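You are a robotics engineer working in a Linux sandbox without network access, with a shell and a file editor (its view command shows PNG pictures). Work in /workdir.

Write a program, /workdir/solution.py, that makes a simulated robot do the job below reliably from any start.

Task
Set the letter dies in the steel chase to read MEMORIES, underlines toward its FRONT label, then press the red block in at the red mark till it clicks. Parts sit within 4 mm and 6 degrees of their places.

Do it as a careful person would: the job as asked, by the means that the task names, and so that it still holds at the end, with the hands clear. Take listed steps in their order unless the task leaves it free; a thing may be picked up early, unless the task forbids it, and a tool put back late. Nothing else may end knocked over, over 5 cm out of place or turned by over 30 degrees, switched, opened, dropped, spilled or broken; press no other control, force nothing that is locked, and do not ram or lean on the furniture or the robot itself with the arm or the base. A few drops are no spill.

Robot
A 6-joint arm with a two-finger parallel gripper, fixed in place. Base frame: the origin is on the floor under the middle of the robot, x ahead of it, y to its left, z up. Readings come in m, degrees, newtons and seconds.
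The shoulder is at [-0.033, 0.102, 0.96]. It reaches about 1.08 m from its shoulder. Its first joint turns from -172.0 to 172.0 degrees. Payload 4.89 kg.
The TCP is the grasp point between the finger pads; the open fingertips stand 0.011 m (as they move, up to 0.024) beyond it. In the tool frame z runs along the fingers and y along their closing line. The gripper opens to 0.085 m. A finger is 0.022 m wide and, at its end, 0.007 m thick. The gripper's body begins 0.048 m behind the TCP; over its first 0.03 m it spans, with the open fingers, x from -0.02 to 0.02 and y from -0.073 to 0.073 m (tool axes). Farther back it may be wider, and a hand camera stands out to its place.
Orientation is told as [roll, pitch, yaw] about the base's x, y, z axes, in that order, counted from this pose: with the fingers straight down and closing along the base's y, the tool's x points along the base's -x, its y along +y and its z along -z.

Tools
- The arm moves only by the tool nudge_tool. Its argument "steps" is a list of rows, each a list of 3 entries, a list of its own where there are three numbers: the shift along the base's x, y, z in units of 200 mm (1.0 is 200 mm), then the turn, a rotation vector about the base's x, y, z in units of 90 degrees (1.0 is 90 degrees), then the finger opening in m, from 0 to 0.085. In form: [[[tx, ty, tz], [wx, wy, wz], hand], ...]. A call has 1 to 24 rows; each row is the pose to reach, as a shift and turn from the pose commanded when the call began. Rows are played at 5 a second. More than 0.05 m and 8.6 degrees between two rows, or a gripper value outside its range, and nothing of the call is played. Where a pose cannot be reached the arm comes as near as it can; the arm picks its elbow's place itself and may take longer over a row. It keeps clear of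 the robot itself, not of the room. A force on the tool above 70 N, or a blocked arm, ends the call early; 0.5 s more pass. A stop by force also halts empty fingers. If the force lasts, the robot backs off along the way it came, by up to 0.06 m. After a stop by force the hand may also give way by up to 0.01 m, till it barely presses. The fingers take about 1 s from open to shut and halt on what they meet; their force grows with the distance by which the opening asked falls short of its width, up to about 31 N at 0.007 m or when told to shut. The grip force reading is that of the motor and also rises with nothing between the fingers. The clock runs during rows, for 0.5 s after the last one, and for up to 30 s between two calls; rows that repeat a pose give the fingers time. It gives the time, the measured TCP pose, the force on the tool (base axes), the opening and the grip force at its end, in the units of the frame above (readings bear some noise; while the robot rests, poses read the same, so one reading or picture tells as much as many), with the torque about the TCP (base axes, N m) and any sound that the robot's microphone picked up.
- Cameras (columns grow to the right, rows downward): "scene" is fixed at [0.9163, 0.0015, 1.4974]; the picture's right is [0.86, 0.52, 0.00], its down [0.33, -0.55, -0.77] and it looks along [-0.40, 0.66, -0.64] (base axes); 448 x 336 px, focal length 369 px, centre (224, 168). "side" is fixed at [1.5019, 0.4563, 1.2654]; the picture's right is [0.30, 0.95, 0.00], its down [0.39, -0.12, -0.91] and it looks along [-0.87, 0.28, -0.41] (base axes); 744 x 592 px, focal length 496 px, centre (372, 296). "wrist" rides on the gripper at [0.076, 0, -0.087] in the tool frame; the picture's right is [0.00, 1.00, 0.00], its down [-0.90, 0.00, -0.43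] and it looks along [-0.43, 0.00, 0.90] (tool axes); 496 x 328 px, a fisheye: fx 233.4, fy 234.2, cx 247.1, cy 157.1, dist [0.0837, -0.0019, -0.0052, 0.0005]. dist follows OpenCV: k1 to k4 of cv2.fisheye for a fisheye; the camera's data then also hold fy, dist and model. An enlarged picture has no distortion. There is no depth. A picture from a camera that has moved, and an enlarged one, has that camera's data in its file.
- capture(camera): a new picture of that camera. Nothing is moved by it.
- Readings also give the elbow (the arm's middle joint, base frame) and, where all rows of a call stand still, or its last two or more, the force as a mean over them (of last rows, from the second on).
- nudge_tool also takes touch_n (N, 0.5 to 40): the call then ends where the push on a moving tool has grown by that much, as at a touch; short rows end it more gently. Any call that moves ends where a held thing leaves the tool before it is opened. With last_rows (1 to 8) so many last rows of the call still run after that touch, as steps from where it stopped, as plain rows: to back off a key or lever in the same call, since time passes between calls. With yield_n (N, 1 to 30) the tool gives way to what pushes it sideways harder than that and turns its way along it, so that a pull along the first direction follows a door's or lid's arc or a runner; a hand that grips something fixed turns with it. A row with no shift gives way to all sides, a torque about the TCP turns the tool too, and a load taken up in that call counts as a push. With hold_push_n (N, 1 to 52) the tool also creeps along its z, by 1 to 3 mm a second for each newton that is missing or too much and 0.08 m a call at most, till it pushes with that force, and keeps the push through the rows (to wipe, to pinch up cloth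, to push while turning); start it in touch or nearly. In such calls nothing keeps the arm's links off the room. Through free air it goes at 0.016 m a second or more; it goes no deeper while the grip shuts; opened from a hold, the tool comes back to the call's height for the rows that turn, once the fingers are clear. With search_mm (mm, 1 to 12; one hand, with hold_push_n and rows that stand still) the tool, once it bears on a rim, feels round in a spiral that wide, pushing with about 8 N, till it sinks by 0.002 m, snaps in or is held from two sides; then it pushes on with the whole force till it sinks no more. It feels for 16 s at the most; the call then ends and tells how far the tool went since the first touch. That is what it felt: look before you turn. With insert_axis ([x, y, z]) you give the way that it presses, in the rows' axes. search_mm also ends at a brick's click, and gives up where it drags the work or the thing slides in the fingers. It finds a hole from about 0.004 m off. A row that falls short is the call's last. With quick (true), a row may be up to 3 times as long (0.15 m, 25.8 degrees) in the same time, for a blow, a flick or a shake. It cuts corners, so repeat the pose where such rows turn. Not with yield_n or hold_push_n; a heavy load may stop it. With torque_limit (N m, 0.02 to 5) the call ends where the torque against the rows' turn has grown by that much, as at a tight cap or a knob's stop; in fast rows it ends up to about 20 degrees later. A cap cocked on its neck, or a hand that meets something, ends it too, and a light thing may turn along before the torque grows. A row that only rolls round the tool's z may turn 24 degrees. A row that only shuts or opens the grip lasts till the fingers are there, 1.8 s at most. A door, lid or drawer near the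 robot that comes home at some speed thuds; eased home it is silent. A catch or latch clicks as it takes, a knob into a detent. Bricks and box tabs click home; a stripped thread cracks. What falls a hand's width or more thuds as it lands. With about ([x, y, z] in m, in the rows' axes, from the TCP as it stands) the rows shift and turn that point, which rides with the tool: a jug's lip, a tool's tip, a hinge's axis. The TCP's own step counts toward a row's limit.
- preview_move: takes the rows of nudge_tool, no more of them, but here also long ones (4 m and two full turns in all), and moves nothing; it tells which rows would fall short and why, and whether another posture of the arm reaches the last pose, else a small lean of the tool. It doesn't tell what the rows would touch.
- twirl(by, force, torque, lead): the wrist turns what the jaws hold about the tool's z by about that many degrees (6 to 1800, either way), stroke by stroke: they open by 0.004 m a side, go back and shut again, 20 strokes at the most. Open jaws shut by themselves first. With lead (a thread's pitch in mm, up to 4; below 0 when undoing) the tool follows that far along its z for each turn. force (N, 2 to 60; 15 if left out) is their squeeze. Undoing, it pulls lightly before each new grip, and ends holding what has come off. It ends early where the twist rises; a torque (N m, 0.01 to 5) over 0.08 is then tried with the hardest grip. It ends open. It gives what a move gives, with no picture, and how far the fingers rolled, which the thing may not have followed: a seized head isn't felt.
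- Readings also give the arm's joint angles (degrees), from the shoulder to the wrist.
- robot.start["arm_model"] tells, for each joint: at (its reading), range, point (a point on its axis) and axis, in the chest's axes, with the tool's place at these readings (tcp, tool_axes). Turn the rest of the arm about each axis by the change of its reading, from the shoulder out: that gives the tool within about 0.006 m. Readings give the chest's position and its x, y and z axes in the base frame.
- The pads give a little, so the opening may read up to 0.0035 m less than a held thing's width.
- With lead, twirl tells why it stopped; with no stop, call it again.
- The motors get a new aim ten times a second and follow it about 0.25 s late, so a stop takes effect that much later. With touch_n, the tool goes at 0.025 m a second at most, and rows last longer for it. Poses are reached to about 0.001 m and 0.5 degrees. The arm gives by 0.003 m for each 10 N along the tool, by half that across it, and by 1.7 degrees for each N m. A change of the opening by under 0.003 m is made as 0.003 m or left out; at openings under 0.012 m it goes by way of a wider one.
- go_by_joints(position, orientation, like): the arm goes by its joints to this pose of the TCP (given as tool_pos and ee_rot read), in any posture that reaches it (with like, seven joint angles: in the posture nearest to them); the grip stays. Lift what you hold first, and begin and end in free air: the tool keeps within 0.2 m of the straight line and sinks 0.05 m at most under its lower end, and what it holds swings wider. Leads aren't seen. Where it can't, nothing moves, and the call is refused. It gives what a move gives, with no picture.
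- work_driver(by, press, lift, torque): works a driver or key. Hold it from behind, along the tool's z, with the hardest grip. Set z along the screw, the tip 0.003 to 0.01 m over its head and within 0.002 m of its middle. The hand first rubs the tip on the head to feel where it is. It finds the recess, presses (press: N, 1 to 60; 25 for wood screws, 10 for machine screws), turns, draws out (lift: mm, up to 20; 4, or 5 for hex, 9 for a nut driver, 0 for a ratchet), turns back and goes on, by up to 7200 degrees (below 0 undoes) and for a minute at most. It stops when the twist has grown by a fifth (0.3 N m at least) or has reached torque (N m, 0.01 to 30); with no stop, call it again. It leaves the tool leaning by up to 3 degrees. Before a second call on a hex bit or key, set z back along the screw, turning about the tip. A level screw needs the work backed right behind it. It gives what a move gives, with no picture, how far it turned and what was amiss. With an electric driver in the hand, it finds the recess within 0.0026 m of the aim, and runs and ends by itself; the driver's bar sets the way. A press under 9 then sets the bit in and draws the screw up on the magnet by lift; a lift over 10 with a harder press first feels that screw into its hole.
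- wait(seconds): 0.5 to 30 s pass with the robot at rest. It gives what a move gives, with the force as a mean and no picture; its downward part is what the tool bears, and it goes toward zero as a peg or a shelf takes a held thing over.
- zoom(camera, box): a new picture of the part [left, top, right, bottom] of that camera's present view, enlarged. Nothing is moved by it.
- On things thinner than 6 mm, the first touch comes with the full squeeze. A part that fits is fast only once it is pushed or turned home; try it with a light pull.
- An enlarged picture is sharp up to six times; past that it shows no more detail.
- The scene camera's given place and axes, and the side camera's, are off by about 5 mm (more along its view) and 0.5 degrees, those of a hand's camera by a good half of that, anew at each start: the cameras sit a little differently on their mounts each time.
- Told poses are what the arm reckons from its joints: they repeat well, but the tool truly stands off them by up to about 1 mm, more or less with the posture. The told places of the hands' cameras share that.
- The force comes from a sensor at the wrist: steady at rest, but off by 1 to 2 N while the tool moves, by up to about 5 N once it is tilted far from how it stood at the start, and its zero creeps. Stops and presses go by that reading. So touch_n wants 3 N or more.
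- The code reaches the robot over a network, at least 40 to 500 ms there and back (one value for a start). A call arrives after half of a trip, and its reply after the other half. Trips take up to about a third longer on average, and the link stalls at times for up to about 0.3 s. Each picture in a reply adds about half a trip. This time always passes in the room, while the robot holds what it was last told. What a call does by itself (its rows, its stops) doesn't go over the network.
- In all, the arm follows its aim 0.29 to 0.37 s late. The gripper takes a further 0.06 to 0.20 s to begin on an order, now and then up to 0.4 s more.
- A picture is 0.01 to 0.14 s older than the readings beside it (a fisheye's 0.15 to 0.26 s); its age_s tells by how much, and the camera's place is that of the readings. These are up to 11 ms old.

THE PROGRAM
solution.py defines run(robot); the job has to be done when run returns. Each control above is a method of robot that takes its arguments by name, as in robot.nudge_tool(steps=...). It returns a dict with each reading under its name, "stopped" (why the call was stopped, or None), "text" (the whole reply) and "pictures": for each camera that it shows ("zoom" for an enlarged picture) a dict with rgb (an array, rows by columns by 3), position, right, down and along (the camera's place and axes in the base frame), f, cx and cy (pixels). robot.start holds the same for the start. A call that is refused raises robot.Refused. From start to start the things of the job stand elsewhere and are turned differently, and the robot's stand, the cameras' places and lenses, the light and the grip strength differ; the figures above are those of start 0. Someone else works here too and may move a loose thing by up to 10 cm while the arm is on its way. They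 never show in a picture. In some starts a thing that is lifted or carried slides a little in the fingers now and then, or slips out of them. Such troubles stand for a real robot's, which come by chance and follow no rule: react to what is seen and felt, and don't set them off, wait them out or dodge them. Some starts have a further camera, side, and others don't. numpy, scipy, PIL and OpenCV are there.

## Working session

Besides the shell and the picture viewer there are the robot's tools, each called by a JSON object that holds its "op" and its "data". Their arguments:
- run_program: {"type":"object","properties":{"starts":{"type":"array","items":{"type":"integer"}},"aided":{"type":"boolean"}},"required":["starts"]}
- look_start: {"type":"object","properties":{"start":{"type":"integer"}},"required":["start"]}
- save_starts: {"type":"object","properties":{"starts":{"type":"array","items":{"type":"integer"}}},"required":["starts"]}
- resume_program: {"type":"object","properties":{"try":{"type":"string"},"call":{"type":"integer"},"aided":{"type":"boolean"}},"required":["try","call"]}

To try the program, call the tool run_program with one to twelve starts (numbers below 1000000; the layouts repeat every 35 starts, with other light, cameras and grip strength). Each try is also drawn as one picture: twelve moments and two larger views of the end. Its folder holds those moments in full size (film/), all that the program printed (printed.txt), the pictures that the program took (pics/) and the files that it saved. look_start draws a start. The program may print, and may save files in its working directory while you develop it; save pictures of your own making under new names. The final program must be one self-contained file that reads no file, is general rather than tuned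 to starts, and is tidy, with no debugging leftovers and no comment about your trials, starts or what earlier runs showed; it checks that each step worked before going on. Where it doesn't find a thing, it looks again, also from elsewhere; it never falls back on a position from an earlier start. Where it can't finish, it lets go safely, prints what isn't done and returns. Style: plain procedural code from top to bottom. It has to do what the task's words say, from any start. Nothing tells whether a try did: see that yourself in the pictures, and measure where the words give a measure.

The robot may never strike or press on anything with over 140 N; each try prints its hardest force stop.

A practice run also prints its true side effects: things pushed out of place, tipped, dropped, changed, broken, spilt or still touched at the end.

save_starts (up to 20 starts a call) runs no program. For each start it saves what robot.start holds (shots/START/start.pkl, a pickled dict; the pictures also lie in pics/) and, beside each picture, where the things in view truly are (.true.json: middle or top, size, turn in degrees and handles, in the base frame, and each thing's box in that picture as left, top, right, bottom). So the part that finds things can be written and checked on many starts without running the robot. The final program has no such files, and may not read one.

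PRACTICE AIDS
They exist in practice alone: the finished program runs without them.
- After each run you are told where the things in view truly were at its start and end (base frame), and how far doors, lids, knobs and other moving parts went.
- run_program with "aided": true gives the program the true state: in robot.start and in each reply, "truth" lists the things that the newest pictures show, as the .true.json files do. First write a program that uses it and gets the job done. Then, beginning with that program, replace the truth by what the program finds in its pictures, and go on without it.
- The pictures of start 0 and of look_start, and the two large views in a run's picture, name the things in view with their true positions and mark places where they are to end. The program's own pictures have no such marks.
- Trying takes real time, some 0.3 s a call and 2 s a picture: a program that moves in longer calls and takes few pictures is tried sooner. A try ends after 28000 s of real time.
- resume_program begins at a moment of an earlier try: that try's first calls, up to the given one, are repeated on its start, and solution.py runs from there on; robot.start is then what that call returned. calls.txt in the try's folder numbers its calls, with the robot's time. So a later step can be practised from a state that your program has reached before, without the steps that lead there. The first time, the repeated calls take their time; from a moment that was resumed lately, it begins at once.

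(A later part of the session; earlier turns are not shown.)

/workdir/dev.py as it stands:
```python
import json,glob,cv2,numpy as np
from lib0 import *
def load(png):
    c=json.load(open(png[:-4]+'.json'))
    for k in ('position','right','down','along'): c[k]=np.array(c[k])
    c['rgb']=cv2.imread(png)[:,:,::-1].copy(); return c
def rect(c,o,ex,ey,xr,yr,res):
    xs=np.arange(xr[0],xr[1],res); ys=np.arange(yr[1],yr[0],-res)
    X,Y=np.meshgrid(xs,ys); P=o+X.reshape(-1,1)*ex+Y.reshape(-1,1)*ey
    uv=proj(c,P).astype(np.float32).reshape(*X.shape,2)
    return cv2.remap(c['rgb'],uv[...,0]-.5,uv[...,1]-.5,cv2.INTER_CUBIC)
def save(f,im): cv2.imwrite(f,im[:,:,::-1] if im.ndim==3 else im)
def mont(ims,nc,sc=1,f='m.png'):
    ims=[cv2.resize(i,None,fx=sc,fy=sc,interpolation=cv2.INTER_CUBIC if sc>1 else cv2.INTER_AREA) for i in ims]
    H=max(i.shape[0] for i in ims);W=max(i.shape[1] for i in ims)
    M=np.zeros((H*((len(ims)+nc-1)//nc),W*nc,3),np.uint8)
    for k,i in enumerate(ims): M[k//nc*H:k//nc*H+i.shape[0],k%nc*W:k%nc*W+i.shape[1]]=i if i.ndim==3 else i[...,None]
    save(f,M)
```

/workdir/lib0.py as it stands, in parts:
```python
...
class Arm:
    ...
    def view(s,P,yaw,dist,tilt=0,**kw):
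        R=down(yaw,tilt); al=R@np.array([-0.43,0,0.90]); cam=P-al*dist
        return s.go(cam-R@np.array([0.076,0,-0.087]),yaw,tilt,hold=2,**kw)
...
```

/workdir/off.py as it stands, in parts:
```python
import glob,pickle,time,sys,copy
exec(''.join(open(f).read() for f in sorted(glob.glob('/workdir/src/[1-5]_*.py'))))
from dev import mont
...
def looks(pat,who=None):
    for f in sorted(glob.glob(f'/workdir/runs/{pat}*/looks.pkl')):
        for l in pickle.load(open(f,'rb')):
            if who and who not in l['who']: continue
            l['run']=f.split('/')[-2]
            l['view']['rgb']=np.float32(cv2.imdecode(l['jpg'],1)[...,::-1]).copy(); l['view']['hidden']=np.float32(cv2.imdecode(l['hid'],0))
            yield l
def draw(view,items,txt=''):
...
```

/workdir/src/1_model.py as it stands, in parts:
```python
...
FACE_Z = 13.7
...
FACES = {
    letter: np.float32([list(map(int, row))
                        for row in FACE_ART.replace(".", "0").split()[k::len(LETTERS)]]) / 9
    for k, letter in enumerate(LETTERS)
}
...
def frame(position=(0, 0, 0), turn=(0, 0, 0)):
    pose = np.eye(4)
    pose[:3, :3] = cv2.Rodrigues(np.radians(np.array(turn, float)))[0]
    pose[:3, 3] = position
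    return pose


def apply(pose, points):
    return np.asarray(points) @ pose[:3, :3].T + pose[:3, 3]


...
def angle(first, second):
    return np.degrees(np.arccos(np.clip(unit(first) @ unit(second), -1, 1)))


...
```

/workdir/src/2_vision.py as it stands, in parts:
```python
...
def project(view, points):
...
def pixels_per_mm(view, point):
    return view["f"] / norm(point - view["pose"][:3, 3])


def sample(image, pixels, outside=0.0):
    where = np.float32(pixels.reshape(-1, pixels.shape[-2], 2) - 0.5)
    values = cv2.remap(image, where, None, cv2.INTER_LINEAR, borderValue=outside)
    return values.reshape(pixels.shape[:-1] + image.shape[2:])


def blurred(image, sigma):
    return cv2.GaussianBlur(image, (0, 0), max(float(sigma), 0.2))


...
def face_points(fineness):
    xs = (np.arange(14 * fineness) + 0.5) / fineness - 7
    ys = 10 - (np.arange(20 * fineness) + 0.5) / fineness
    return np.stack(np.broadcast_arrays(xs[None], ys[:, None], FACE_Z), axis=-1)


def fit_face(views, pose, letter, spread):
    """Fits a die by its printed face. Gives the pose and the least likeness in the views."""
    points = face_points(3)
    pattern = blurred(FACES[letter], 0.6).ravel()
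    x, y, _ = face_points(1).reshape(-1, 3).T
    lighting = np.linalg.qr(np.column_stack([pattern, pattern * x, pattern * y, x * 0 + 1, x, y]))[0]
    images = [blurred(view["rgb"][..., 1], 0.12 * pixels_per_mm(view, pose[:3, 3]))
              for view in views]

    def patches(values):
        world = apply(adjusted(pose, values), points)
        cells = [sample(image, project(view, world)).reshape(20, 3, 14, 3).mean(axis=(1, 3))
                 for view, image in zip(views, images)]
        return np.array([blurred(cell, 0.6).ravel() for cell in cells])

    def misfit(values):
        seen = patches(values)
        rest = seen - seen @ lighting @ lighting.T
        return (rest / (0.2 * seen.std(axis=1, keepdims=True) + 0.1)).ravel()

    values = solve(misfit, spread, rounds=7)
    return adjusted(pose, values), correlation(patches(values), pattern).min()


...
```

View /workdir/m.jpg

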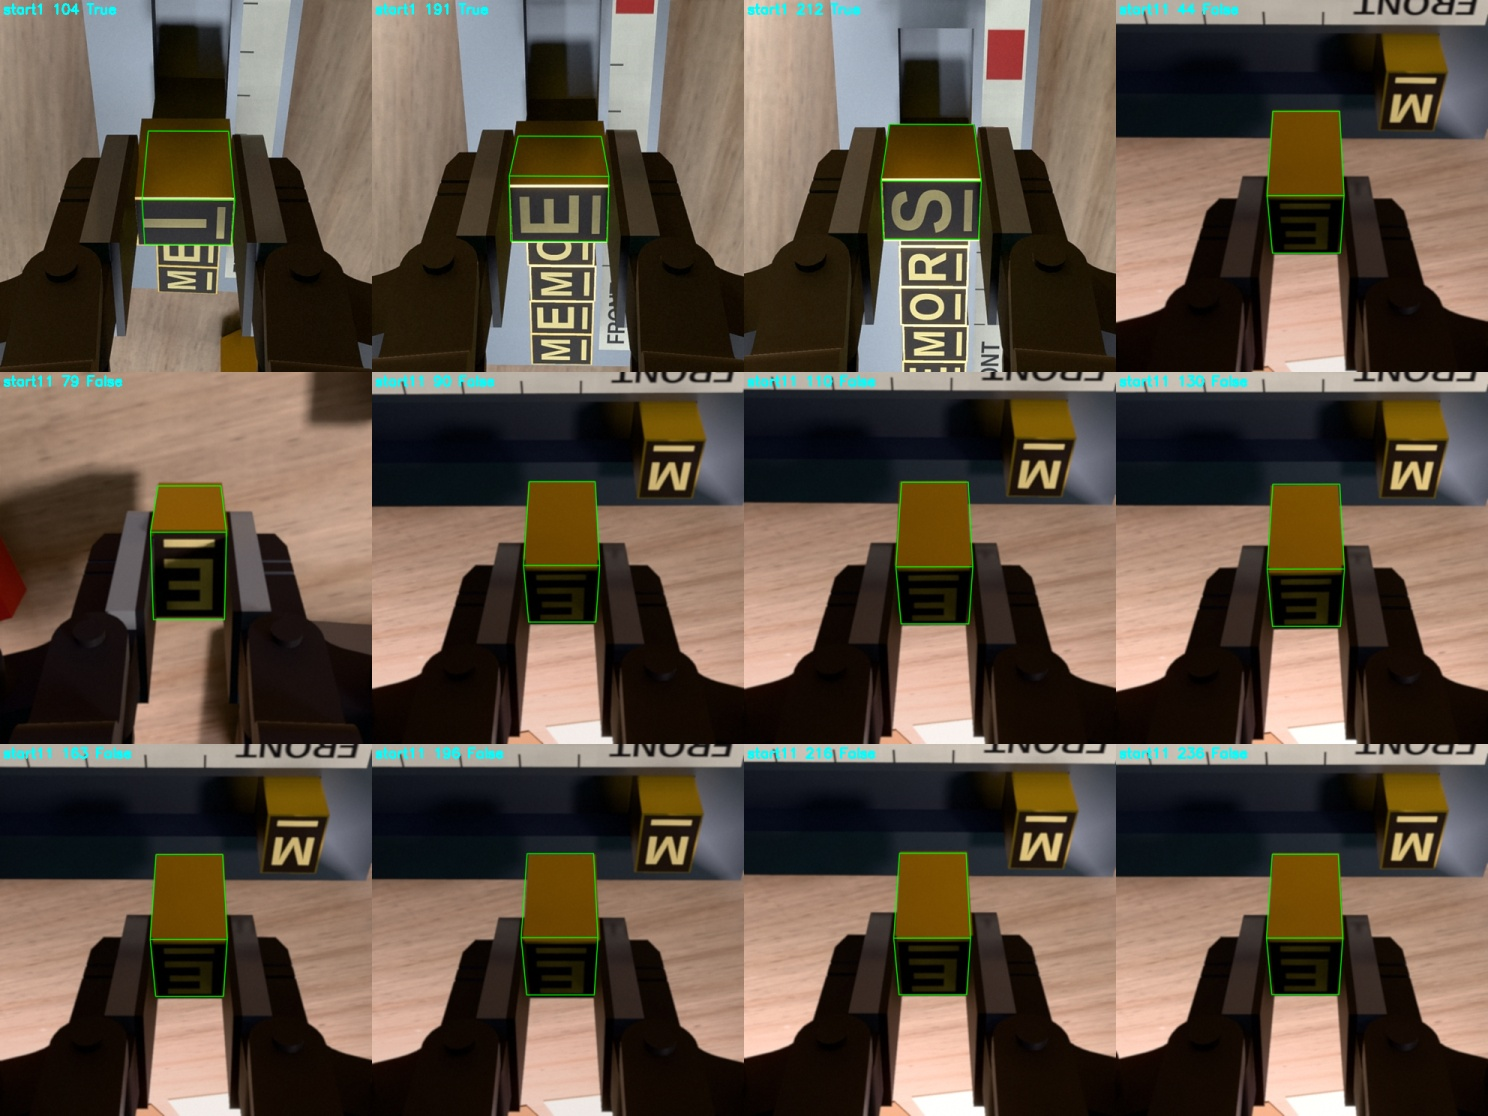

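```bash
cd /workdir && sed -n '80,122p' runs/009_start1/printed.txt | grep -v fit_edges | cut -c1-420; echo; sed -n '70,82p' runs/009_start5/printed.txt | grep -v fit_edges | cut -c1-420; echo;  sed -n '16,56p' runs/009_start11/printed.txt | grep -v fit_edges | cut -c1-330; echo; sed -n '14,18p;92,128p' runs/009_start29/printed.txt | grep -v "fit_edges\|check_row" | cut -c1-420
```

```text
[105 179.6s] play {'touch_n': 5} stop=False tool [36.3, -0.7, 69.1] [-1.7, -8.7, -179.7] F [0.6, 0.0, -0.3] part [17.1, -0.3, 34.6] [1.7, 0.2, 0.1] cpu 0.0
[106 182.5s] play {'touch_n': 9} stop=False tool [36.6, -1.1, 49.4] [-1.3, -8.3, -179.8] F [0.0, 0.0, -0.3] part [17.6, -0.9, 14.7] [1.3, -0.2, 0.0] cpu 0.0
[107 184.4s] play {'touch_n': 5} stop=False tool [30.7, -0.6, 49.5] [-1.3, -8.3, -179.8] F [0.1, -0.2, -1.0] part [11.7, -0.4, 14.8] [1.3, -0.2, 0.0] cpu 0.0
[112 191.0s] check_row [('R', '[-0.9, 0.1, 21.0] [0.0, 0.0, 0.3]'), ('I', '[22.8, -0.1, 21.0] [0.0, 0.0, -0.2]')] row 6 cpu 0.5
[114 197.4s] play {'touch_n': 5} stop=False tool [44.8, 0.0, 46.2] [0.1, -0.2, 0.1] F [0.5, -0.3, 0.6] cpu 0.0
[115 200.5s] play {'touch_n': 8} stop=True tool [34.0, 0.4, 46.6] [-0.2, 0.1, -0.3] F [2.0, -0.1, -0.2] cpu 0.0
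[118 205.1s] check_row [('I', '[15.0, -0.4, 21.0] [0.0, 0.0, -0.1]'), ('O', '[-18.1, 7.6, 13.0] [0.0, 0.0, 179.9]')] row 3 cpu 0.5
[124 212.1s] fit_solid R n=3 0.51 [770.1, 544.3, 771.7] [-8.4, 3.9, -129.6] cpu 0.9
Looking again, as the R is no longer where it was.
[127 216.6s] check_row [('R', '[-1.1, -0.0, 21.0] [0.0, 0.0, -0.2]'), ('I', '[15.0, -0.4, 21.0] [0.0, 0.0, -0.0]')] row 6 cpu 0.5
[130 218.9s] survey [('M', [719.0, 591.0], -40), ('M', [744.0, 570.0], -40), ('E', [731.0, 581.0], -40), ('I', [781.0, 538.0], -40), ('E', [607.0, 480.0], 156), ('O', [756.0, 559.0], -41), ('R', [769.0, 549.0], -41), ('red block', [737.0, 435.0], 0), ('S', [625.0, 626.0], 5)] cpu 2.3
[136 227.2s] fit_solid R n=3 0.62 [767.9, 540.5, 782.6] [2.5, -1.7, 50.2] cpu 0.8
[136 227.2s] choose_grip fallen die [767.9, 540.5, 782.6] [2.5, -1.7, 50.2] -> grip [0.0, 5.5, 30.2] [0.0, -0.0, 90.0] w16.0 o28.0 goal [-40.0, -80.0, 13.0] [0.0, 0.0, -4.8] cpu 2.1
[139 238.2s] play {'touch_n': 5} stop=False tool [-2.7, -3.2, 53.0] [-1.8, -2.3, -179.2] F [0.7, 0.1, 0.1] cpu 0.0
Looking again, as the fingers missed the fallen die.
[144 245.7s] check_row [('I', '[15.2, -0.2, 21.0] [0.0, 0.0, 1.0]'), ('O', '[-18.0, 8.0, 13.0] [0.0, 0.0, 179.0]')] row 3 cpu 0.4
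[147 247.9s] survey [('M', [719.0, 591.0], -40), ('M', [743.0, 569.0], -40), ('R', [765.0, 544.0], -39), ('E', [607.0, 479.0], 156), ('E', [731.0, 580.0], -40), ('O', [753.0, 555.0], -40), ('I', [782.0, 538.0], -39), ('red block', [737.0, 435.0], 0), ('S', [626.0, 625.0], 5)] cpu 2.3
[153 256.3s] fit_solid I n=3 0.52 [777.2, 533.1, 783.3] [6.1, 3.4, -130.8] cpu 0.9
Looking again, as the I is no longer where it was.
[156 260.7s] check_row [('R', '[-0.9, 0.3, 21.0] [0.0, 0.0, 0.8]'), ('I', '[15.3, -0.1, 21.0] [0.0, 0.0, 0.8]')] row 6 cpu 0.5
[159 263.1s] survey [('E', [729.0, 575.0], -40), ('I', [778.0, 534.0], -39), ('O', [754.0, 555.0], -40), ('M', [717.0, 585.0], -40), ('R', [766.0, 544.0], -39), ('M', [744.0, 570.0], -40), ('E', [607.0, 480.0], 156), ('red block', [737.0, 435.0], 0), ('S', [626.0, 625.0], 5)] cpu 2.5
[165 271.6s] fit_solid R n=3 0.68 [767.4, 540.8, 783.1] [5.9, -1.3, 51.9] cpu 0.8
[165 271.6s] choose_grip fallen die [767.4, 540.8, 783.1] [5.9, -1.3, 51.9] -> None cpu 13.1
Looking again, as there is no way to grip the fallen die.
[168 289.0s] check_row [('R', '[-0.9, 0.3, 21.0] [0.0, 0.0, 0.5]'), ('I', '[15.2, -0.1, 21.0] [0.0, 0.0, 0.9]')] row 6 cpu 0.6
[171 291.4s] survey [('I', [778.0, 534.0], -39), ('E', [729.0, 575.0], -40), ('M', [717.0, 586.0], -40), ('E', [607.0, 480.0], 156), ('M', [744.0, 570.0], -40), ('O', [754.0, 555.0], -41), ('R', [766.0, 544.0], -40), ('red block', [737.0, 435.0], 0), ('S', [625.0, 625.0], 5)] cpu 2.8
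[177 300.2s] fit_solid R n=3 0.67 [767.6, 540.5, 783.6] [-5.1, 1.1, -129.1] cpu 0.8
[177 300.2s] choose_grip fallen die [767.6, 540.5, 783.6] [-5.1, 1.1, -129.1] -> None cpu 13.3
Looking again, as there is no way to grip the fallen die.
[180 317.8s] check_row [('R', '[-0.8, 0.3, 21.0] [0.0, 0.0, 0.6]'), ('I', '[15.3, -0.1, 21.0] [0.0, 0.0, 0.8]')] row 6 cpu 0.5
[183 320.1s] survey [('I', [778.0, 534.0], -39), ('M', [741.0, 565.0], -40), ('E', [729.0, 575.0], -40), ('E', [607.0, 480.0], 156), ('M', [717.0, 586.0], -40), ('O', [754.0, 555.0], -40), ('R', [766.0, 545.0], -39), ('red block', [737.0, 435.0], 0), ('S', [625.0, 625.0], 5)] cpu 2.3
[183 320.1s] choose_grip E [606.9, 479.9, 773.4] [0.0, 0.0, 156.0] -> grip [4.5, 0.0, 24.2] [0.0, 0.0, 180.0] w22.0 o34.0 goal [32.5, 0.0, 21.0] [0.0, 0.0, 0.0] cpu 0.1
[185 325.1s] choose_grip E [607.5, 480.8, 773.4] [0.0, 0.0, 156.0] -> grip [4.5, 0.0, 24.2] [0.0, 0.0, 180.0] w22.0 o34.0 goal [32.5, 0.0, 21.0] [0.0, 0.0, 0.0] cpu 0.1
[187 329.9s] play {'touch_n': 5} stop=False tool [-85.5, -152.0, 37.0] [0.2, 0.1, 16.2] F [-0.2, -0.1, -0.4] cpu 0.0

[94 166.8s] check_row [('O', '[-17.1, 0.0, 21.0] [0.0, 0.0, -0.1]'), ('R', '[-1.0, 0.2, 21.0] [0.0, 0.0, 0.3]')] row 5 cpu 0.6
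[94 166.8s] choose_grip I [641.4, 293.3, 774.6] [0.0, 0.0, -111.0] -> grip [4.5, 0.0, 24.2] [0.0, -0.0, 0.0] w22.0 o34.0 goal [17.2, 0.0, 21.0] [0.0, 0.0, 0.0] cpu 0.2
[96 172.2s] choose_grip I [641.0, 293.8, 774.6] [0.0, 0.0, -110.9] -> grip [4.5, 0.0, 24.2] [0.0, -0.0, 0.0] w22.0 o34.0 goal [17.2, 0.0, 21.0] [0.0, 0.0, 0.0] cpu 0.1
[98 176.5s] play {'touch_n': 5} stop=False tool [152.2, -113.0, 37.3] [-0.2, 0.1, -48.2] F [0.1, -0.0, 0.3] cpu 0.0
Looking again, as the fingers missed the I.
[103 186.2s] check_row [('O', '[-17.0, 0.0, 21.0] [0.0, 0.0, 0.1]'), ('R', '[-1.0, 0.2, 21.0] [0.0, 0.0, 0.2]')] row 5 cpu 0.5
[107 188.6s] survey [('M', [640.0, 536.0], -63), ('E', [532.0, 464.0], 153), ('R', [670.0, 479.0], -63), ('E', [648.0, 522.0], -62), ('O', [662.0, 493.0], -63), ('M', [655.0, 508.0], -63), ('S', [566.0, 594.0], -22), ('I', [705.0, 347.0], -108), ('red block', [763.0, 263.0], 0)] cpu 3.8
[107 188.6s] choose_grip I [705.1, 347.4, 774.6] [0.0, 0.0, -108.1] -> grip [4.5, 0.0, 24.2] [0.0, 0.0, 180.0] w22.0 o34.0 goal [15.8, 0.0, 21.0] [0.0, 0.0, 0.0] cpu 0.1
[109 194.5s] choose_grip I [705.7, 346.9, 774.6] [0.0, 0.0, -108.1] -> grip [4.5, 0.0, 24.2] [0.0, 0.0, 180.0] w22.0 o34.0 goal [15.8, 0.0, 21.0] [0.0, 0.0, 0.0] cpu 0.1
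[111 198.8s] play {'touch_n': 5} stop=False tool [134.7, -31.0, 37.9] [0.1, 0.1, 134.7] F [0.1, 0.2, 0.1] cpu 0.0

[17 28.5s] survey [('R', [660.0, 552.0], -77), ('O', [681.0, 595.0], 47), ('E', [717.0, 564.0], -96), ('S', [633.0, 651.0], -21), ('M', [569.0, 647.0], -115), ('M', [721.0, 481.0], -7), ('I', [799.0, 407.0], -112), ('E', [775.0, 495.0], 144), ('red block', [836.0, 440.0], 0)] cpu 2.9
[17 28.5s] choose_grip M [721.0, 480.8, 772.4] [0.0, 0.0, -7.1] -> grip [0.0, -3.8, 26.5] [0.0, -20.0, 90.0] w16.0 o28.0 goal [-63.1, 0.0, 21.0] [0.0, 0.0, 0.0] cpu 0.1
[19 34.0s] choose_grip M [721.3, 480.5, 772.4] [0.0, 0.0, -7.1] -> grip [0.0, -3.8, 26.5] [0.0, -20.0, 90.0] w16.0 o28.0 goal [-63.1, 0.0, 21.0] [0.0, 0.0, 0.0] cpu 0.1
[21 38.4s] play {'touch_n': 5} stop=False tool [103.0, -131.6, 38.9] [-0.3, -20.1, 147.6] F [1.1, -0.5, 0.8] cpu 0.0
[24 42.8s] measure_held True [-5.9, -0.2, -26.4] [-20.0, 0.0, -90.0] cpu 0.1
[25 45.1s] play {'touch_n': 5} stop=False tool [-62.9, -3.8, 60.8] [-0.3, -20.0, 90.0] F [-1.4, -1.0, -0.5] part [-62.5, -0.3, 34.0] [0.0, -0.3, -0.1] cpu 0.0
[26 48.3s] play {'touch_n': 9} stop=True tool [-63.2, -3.4, 48.0] [0.1, -20.2, 89.8] F [-1.0, -0.5, 0.3] part [-63.0, 0.2, 21.2] [0.2, 0.1, -0.2] cpu 0.0
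[31 52.9s] check_row [('M', '[-62.9, -0.2, 21.0] [0.0, 0.0, -0.0]')] row 1 cpu 0.4
[33 59.1s] play {'touch_n': 5} stop=False tool [-40.8, -7.1, 45.7] [17.3, 0.1, 0.1] F [-0.5, -0.2, -0.3] cpu 0.0
[34 61.6s] play {'touch_n': 8} stop=True tool [-46.2, -7.2, 45.3] [17.8, -0.4, -0.6] F [0.4, 0.3, 0.4] cpu 0.0
[37 66.2s] check_row [('M', '[-64.7, -0.2, 21.0] [0.0, 0.0, -0.5]')] row 1 cpu 0.4
[37 66.2s] choose_grip E [716.9, 564.1, 772.4] [0.0, 0.0, -96.6] -> grip [0.0, -4.5, 28.4] [0.0, -20.0, 90.0] w16.0 o28.0 goal [-35.7, -0.0, 21.0] [0.0, 0.0, -0.0] cpu 0.4
[39 69.0s] choose_grip E [717.1, 564.5, 772.4] [0.0, 0.0, -96.5] -> grip [0.0, -4.5, 28.4] [0.0, -20.0, 90.0] w16.0 o28.0 goal [-35.7, -0.0, 21.0] [0.0, 0.0, -0.0] cpu 0.3
[41 73.8s] play {'touch_n': 5} stop=False tool [19.9, -100.4, 41.3] [0.0, -20.0, 57.8] F [-1.5, -0.5, -1.0] cpu 0.0
[44 77.7s] measure_held False [-6.4, 0.0, -29.0] [-20.0, 0.0, -90.0] cpu 0.1
Looking again, as the E and the slot aren't seen as they should be.
[47 80.7s] measure_held True [-6.3, 0.2, -29.0] [-20.0, 0.0, -90.0] cpu 0.1
[48 84.8s] play {'touch_n': 5} stop=True tool [60.4, -123.3, 42.3] [0.1, -19.8, 94.1] F [-0.7, -0.5, 0.6] part [59.9, -119.5, 12.9] [-0.2, 0.1, 4.1] cpu 0.0
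[53 90.4s] check_row [('M', '[-64.9, -0.2, 21.0] [0.0, 0.0, -0.4]')] row 1 cpu 0.4
[57 92.4s] survey [('S', [633.0, 651.0], -21), ('O', [681.0, 595.0], 47), ('R', [660.0, 551.0], -76), ('E', [713.0, 520.0], -60), ('M', [767.0, 685.0], -64), ('M', [568.0, 647.0], -115), ('I', [799.0, 407.0], -112), ('E', [774.0, 495.0], 144), ('red block', [835.0, 440.0], 0)] cpu 3.2
[57 92.4s] choose_grip E [774.3, 494.9, 772.4] [0.0, 0.0, 144.5] -> None cpu 0.0
[59 97.2s] choose_grip E [774.8, 495.1, 772.4] [0.0, 0.0, 143.7] -> None cpu 0.0
[59 97.2s] choose_grip E [774.8, 495.1, 772.4] [0.0, 0.0, 143.7] -> grip [0.0, 0.0, 24.2] [0.0, 0.0, 180.0] w22.0 o34.0 goal [120.0, -80.0, 13.0] [0.0, 0.0, -25.6] cpu 0.2
[61 102.8s] play {'touch_n': 5} stop=False tool [109.5, -75.7, 36.8] [0.1, -0.2, 27.9] F [0.4, 0.1, -0.1] cpu 0.0
Looking again, as the fingers missed the E.
[66 109.8s] check_row [('M', '[-64.9, -0.2, 21.0] [0.0, 0.0, -0.7]')] row 1 cpu 0.3
[70 111.9s] survey [('O', [681.0, 595.0], 48), ('E', [713.0, 520.0], -60), ('S', [633.0, 651.0], -21), ('M', [767.0, 685.0], -65), ('R', [660.0, 552.0], -77), ('M', [568.0, 647.0], -115), ('I', [799.0, 407.0], -112), ('E', [824.0, 502.0], 143), ('red block', [836.0, 440.0], 0)] cpu 3.1
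[70 111.9s] choose_grip E [824.3, 502.2, 772.4] [0.0, 0.0, 143.5] -> None cpu 0.0
[72 116.9s] choose_grip E [823.8, 502.8, 772.4] [0.0, 0.0, 143.1] -> None cpu 0.0
[72 116.9s] choose_grip E [823.8, 502.8, 772.4] [0.0, 0.0, 143.1] -> grip [0.0, 2.1, 24.1] [0.0, 5.0, 90.0] w16.0 o28.0 goal [120.0, -80.0, 13.0] [0.0, 0.0, 4.4] cpu 0.1
[75 125.5s] play {'touch_n': 5} stop=False tool [125.3, -29.8, 37.6] [0.2, 5.2, -62.4] F [-0.2, -0.7, -0.8] cpu 0.0
[79 133.4s] measure_held False [0.0, 0.0, -24.6] [5.0, 0.0, -90.0] cpu 0.1

[21 34.2s] survey [('R', [590.0, 407.0], -80), ('E', [622.0, 436.0], 99), ('O', [638.0, 360.0], 10), ('M', [498.0, 513.0], -67), ('red block', [794.0, 282.0], 0), ('M', [677.0, 244.0], -99), ('E', [718.0, 303.0], 137), ('I', [612.0, 267.0], -128), ('fallen die', [555.0, 91.0], 0), ('fallen die', [637.0, 38.0], 0), ('fallen die', [669.0, 75.0], 0)] cpu 5.0
[21 34.2s] choose_grip M [497.6, 513.4, 773.1] [0.0, 0.0, -66.5] -> grip [4.5, 0.0, 24.2] [0.0, 0.0, 180.0] w22.0 o34.0 goal [-63.1, 0.0, 21.0] [0.0, 0.0, -0.0] cpu 0.1
[24 42.9s] choose_grip M [497.8, 513.5, 773.1] [0.0, 0.0, -66.4] -> grip [4.5, 0.0, 24.2] [0.0, 0.0, 180.0] w22.0 o34.0 goal [-63.1, 0.0, 21.0] [0.0, 0.0, -0.0] cpu 0.1
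Looking again, as the fallen die is no longer where it was.
[147 257.6s] survey [('E', [697.0, 487.0], 146), ('I', [710.0, 478.0], 146), ('O', [737.0, 460.0], 145), ('M', [750.0, 451.0], 145), ('M', [776.0, 433.0], 145), ('E', [763.0, 442.0], 146), ('R', [723.0, 469.0], 145), ('red block', [794.0, 282.0], 0), ('fallen die', [555.0, 90.0], 0), ('fallen die', [668.0, 75.0], 0)] cpu 6.6
Looking again, as the fallen die is no longer where it was.
[164 283.4s] survey [('E', [699.0, 491.0], 146), ('I', [713.0, 482.0], 145), ('O', [737.0, 461.0], 146), ('E', [763.0, 442.0], 146), ('M', [776.0, 433.0], 145), ('M', [750.0, 452.0], 146), ('R', [723.0, 470.0], 145), ('red block', [795.0, 282.0], 0), ('fallen die', [554.0, 91.0], 0), ('fallen die', [667.0, 76.0], 0)] cpu 7.0
[164 283.4s] choose_grip I [712.6, 481.5, 773.1] [0.0, 0.0, 145.3] -> None cpu 3.3
[170 299.1s] fit_solid I n=3 0.50 [708.4, 482.1, 778.6] [0.7, 4.1, -31.7] cpu 0.9
Looking again, as the I is no longer where it was.
[181 313.3s] survey [('I', [710.0, 478.0], 146), ('E', [697.0, 487.0], 146), ('O', [736.0, 461.0], 146), ('E', [763.0, 442.0], 146), ('M', [776.0, 433.0], 146), ('R', [723.0, 470.0], 145), ('M', [750.0, 452.0], 145), ('red block', [794.0, 282.0], 0), ('fallen die', [555.0, 91.0], 0), ('fallen die', [667.0, 76.0], 0)] cpu 6.7
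Looking again, as the fallen die is no longer where it was.
[198 338.9s] survey [('E', [697.0, 487.0], 146), ('I', [710.0, 478.0], 146), ('O', [737.0, 461.0], 145), ('M', [750.0, 452.0], 145), ('M', [776.0, 434.0], 145), ('E', [763.0, 442.0], 146), ('R', [723.0, 470.0], 145), ('red block', [794.0, 283.0], 0), ('fallen die', [555.0, 92.0], 0), ('fallen die', [668.0, 77.0], 0)] cpu 6.2
Looking again, as the fallen die is no longer where it was.
[215 363.0s] survey [('I', [710.0, 478.0], 146), ('E', [697.0, 486.0], 146), ('M', [750.0, 452.0], 145), ('M', [776.0, 433.0], 145), ('O', [737.0, 461.0], 145), ('E', [763.0, 442.0], 146), ('R', [723.0, 470.0], 146), ('red block', [794.0, 282.0], 0), ('fallen die', [556.0, 91.0], 0), ('fallen die', [668.0, 77.0], 0)] cpu 4.8
Looking again, as the fallen die is no longer where it was.
[232 387.0s] survey [('E', [697.0, 486.0], 146), ('I', [710.0, 477.0], 145), ('O', [737.0, 460.0], 146), ('E', [763.0, 442.0], 146), ('M', [750.0, 452.0], 145), ('M', [776.0, 433.0], 145), ('R', [723.0, 470.0], 145), ('red block', [795.0, 282.0], 0), ('fallen die', [555.0, 91.0], 0), ('fallen die', [667.0, 76.0], 0)] cpu 5.0
Looking again, as the fallen die is no longer where it was.
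[249 411.1s] survey [('E', [698.0, 487.0], 146), ('I', [711.0, 478.0], 145), ('M', [776.0, 434.0], 146), ('O', [737.0, 461.0], 145), ('M', [750.0, 453.0], 145), ('E', [763.0, 442.0], 146), ('R', [723.0, 470.0], 145), ('red block', [794.0, 283.0], 0), ('fallen die', [555.0, 91.0], 0), ('fallen die', [667.0, 76.0], 0)] cpu 5.4
[255 422.4s] fit_solid R n=3 0.72 [726.0, 464.1, 787.0] [-0.2, 2.5, -124.5] cpu 0.7
[255 422.4s] choose_grip fallen die [726.0, 464.1, 787.0] [-0.2, 2.5, -124.5] -> grip [0.0, 5.5, 24.2] [0.0, -0.0, -90.0] w16.0 o28.0 goal [-0.0, 80.0, 13.0] [0.0, 0.0, -10.5] cpu 2.0
[258 433.5s] play {'touch_n': 5} stop=False tool [-10.6, 2.9, 51.6] [-2.8, -0.5, -0.0] F [0.6, -0.2, -0.6] cpu 0.0
Looking again, as the fingers missed the fallen die.
```

```bash
cd /workdir && cat > show.py <<'EOF'
exec(open('off.py').read())
run,lo,hi=sys.argv[1],int(sys.argv[2]),int(sys.argv[3])
ims=[draw(l['view'],[],f"{l['n']} {l['who'][1]}") for l in looks(run) if lo<=l['n']<=hi and l['run']==run]
n=len(ims); nc=3 if n<=6 else 4 if n<=12 else 5
mont(ims[:20],nc,min(1,1400/nc/496),'m.jpg')
EOF
python3 show.py 009_start29 13 24
```

```text
(no output)
```

View /workdir/m.jpg

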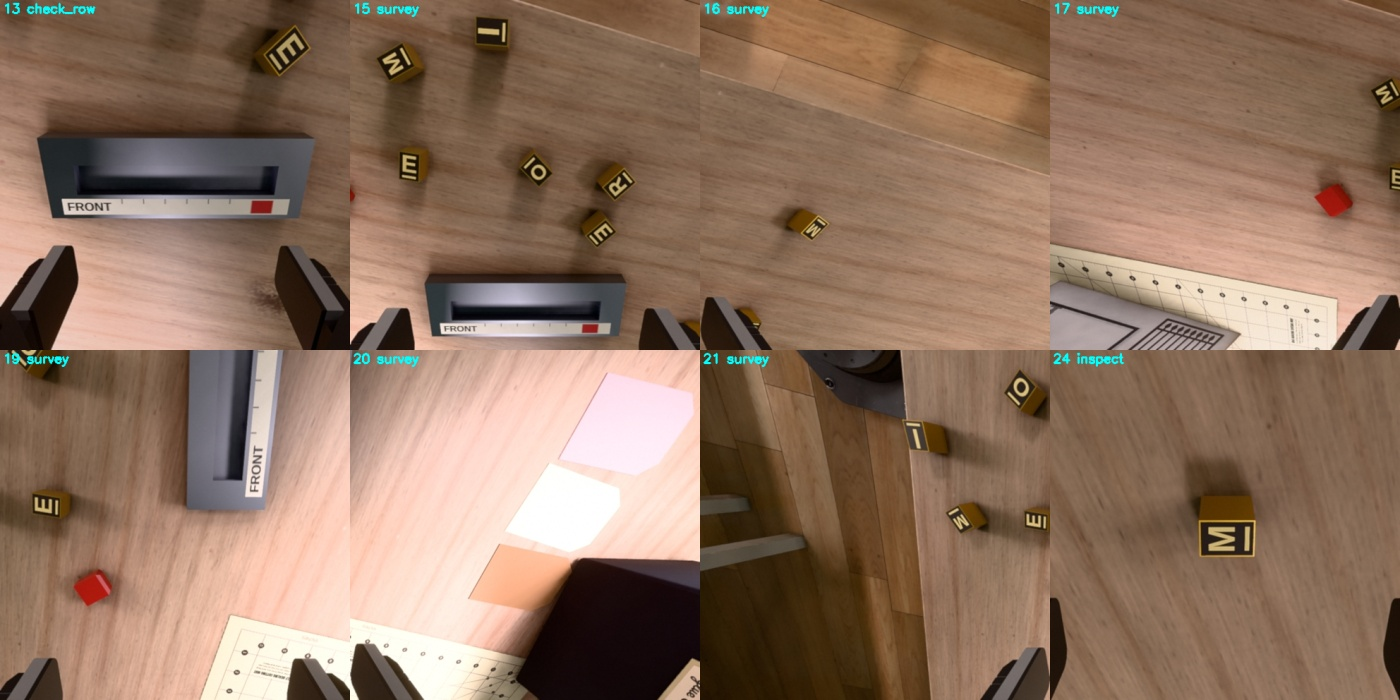

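```bash
cd /workdir && python3 show.py 009_start1 112 130
```

```text
(no output)
```

View /workdir/m.jpg

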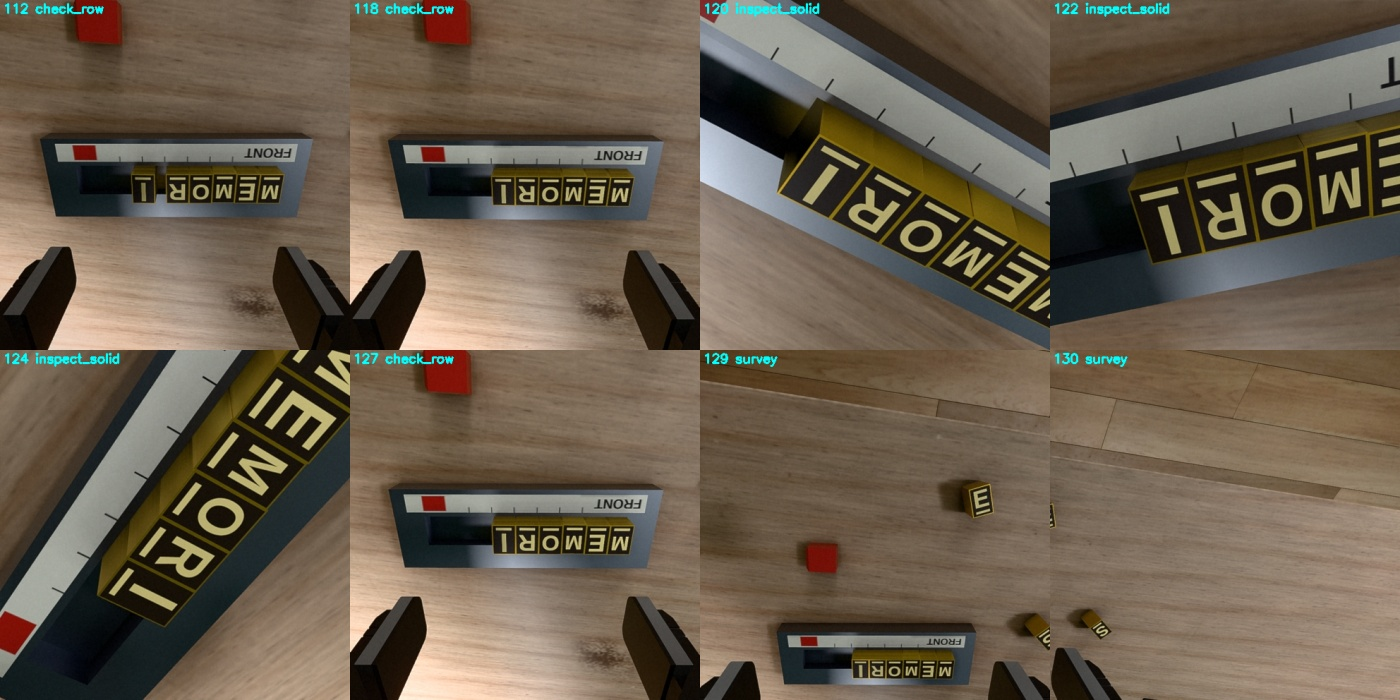

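```bash
cd /workdir && cat > ed.py <<'EOF'
import re,glob
def setdef(name,new):
    for f in sorted(glob.glob('/workdir/src/[1-5]_*.py')):
        s=open(f).read()
        m=re.search(r'^def '+name+r'\(.*?(?=^def |^# ---|\Z)',s,re.S|re.M)
        if m:
            open(f,'w').write(s[:m.start()]+(new.strip('\n')+'\n\n\n' if new else '')+s[m.end():]); return
    raise KeyError(name)
def sub(a,b):
    n=0
    for f in sorted(glob.glob('/workdir/src/[1-59]_*.py')):
        s=open(f).read(); n+=s.count(a); open(f,'w').write(s.replace(a,b))
    assert n>=1,a
    if n>1: print('multiple',n,a)
EOF
python3 - <<'EOF'
from ed import *
setdef('read_dies','''
def read_dies(view, middle, radius):
    """The dies that show their letters near a point, taken to have them at its height."""
    steps = np.arange(-radius, radius) + 0.5
    plane = middle + np.stack(np.broadcast_arrays(steps[None], -steps[:, None], 0.0), axis=-1)
    image = blurred(view["rgb"][..., 1], 0.55 * pixels_per_mm(view, middle))
    flat = np.pad(sample(image, project(view, plane)), radius // 2, mode="edge")
    centre = (len(flat) - 1) / 2
    hits = []
    for yaw in range(0, 360, 10):
        upright = cv2.warpAffine(flat, cv2.getRotationMatrix2D((centre, centre), -yaw, 1), flat.shape)
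        variance = cv2.blur(upright ** 2, (14, 20)) - cv2.blur(upright, (14, 20)) ** 2
        for letter, face in FACES.items():
            scores = cv2.matchTemplate(upright, blurred(face, 0.7), cv2.TM_CCOEFF_NORMED)
            peaks = (scores > 0.65) & (scores == cv2.dilate(scores, None))
            for row, column in np.argwhere(peaks & (variance[10:-9, 7:-6] > 60)):
                offset = [column + 6.5 - centre, centre - row - 9.5, -FACE_Z]
                hits.append((scores[row, column], letter, frame(middle, yaw * Z) @ frame(offset)))
    hits.sort(key=lambda hit: -hit[0])
    dies = []
    while hits:
        rivals = [norm((pose - hits[0][2])[:3, 3]) < 10 for _, _, pose in hits]
        readings = []
        for _, letter, pose in list(itertools.compress(hits, rivals))[:6]:
            pose, _ = fit_face([view], pose, letter, [2, 2, 0, 0, 0, 10])
            _, likeness = fit_face([view], pose, letter, [20, 20, 20, 1, 1, 5])
            readings.append(dict(kind=letter, pose=pose, likeness=likeness))
        dies.append(max(readings, key=lambda die: die["likeness"]))
        dies[-1]["all"] = readings
        hits = [hit for hit, rival in zip(hits, rivals) if not rival]
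    return [die for die in dies if die["likeness"] > 0.0]
''')
EOF
cat > t5.py <<'EOF'
exec(open('off.py').read())
R=[];T=[]
for l in looks(sys.argv[1]):
    if l['who'][1] not in('check_row','survey','inspect') or l['n']>200: continue
    ch=l['job']['chase']; w=l['who'][1]
    z=ch[2,3]+26.7+(8 if w=='check_row' else 0)
    t=time.time(); ds=read_dies(l['view'],np.append(l['target'][:2],z),dict(check_row=100,survey=170,inspect=80)[w]); T.append(time.time()-t)
    for d in ds:
        riv=[r for r in d['all'] if r['kind']!=d['kind'] or angle(r['pose'][:3,0],d['pose'][:3,0])>20]
        rv=max(riv,key=lambda r:r['likeness']) if riv else dict(kind='-',likeness=0)
        patch=np.uint8(sample(l['view']['rgb'],project(l['view'],apply(d['pose'],face_points(4)*[1.8,1.5,1]))))
        R.append((d['likeness'],rv['likeness'],d['kind'],rv['kind'],patch))
print(len(R),np.mean(T),np.max(T)); print(np.histogram([r[0] for r in R],np.arange(.6,1.01,.02)))
def tile(r):
    im=np.zeros((130,84,3),np.uint8); im[:100]=cv2.resize(r[4],(84,100)); cv2.putText(im,f"{r[2]}{r[0]:.3f}",(2,112),0,.45,(255,255,255)); cv2.putText(im,f"{r[3]}{r[1]:.3f}",(2,127),0,.45,(255,255,0)); return im
A=sorted([r for r in R if r[0]>.8],key=lambda r:r[0])[:64]; B=sorted([r for r in R if r[0]>.9],key=lambda r:r[0]-r[1])[:16]
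mont([tile(r) for r in A+B],16,1,'m.jpg')
EOF
python3 t5.py 009
```

```text
1022 1.1272757660811115 2.6485676765441895
(array([ 20,  27,  35,  41,  31,  27,  25,  40,  38,  30,  13,   2,   2,
         2,   3,   3,   6,  30, 101, 311]), array([0.6 , 0.62, 0.64, 0.66, 0.68, 0.7 , 0.72, 0.74, 0.76, 0.78, 0.8 ,
       0.82, 0.84, 0.86, 0.88, 0.9 , 0.92, 0.94, 0.96, 0.98, 1.  ]))
```

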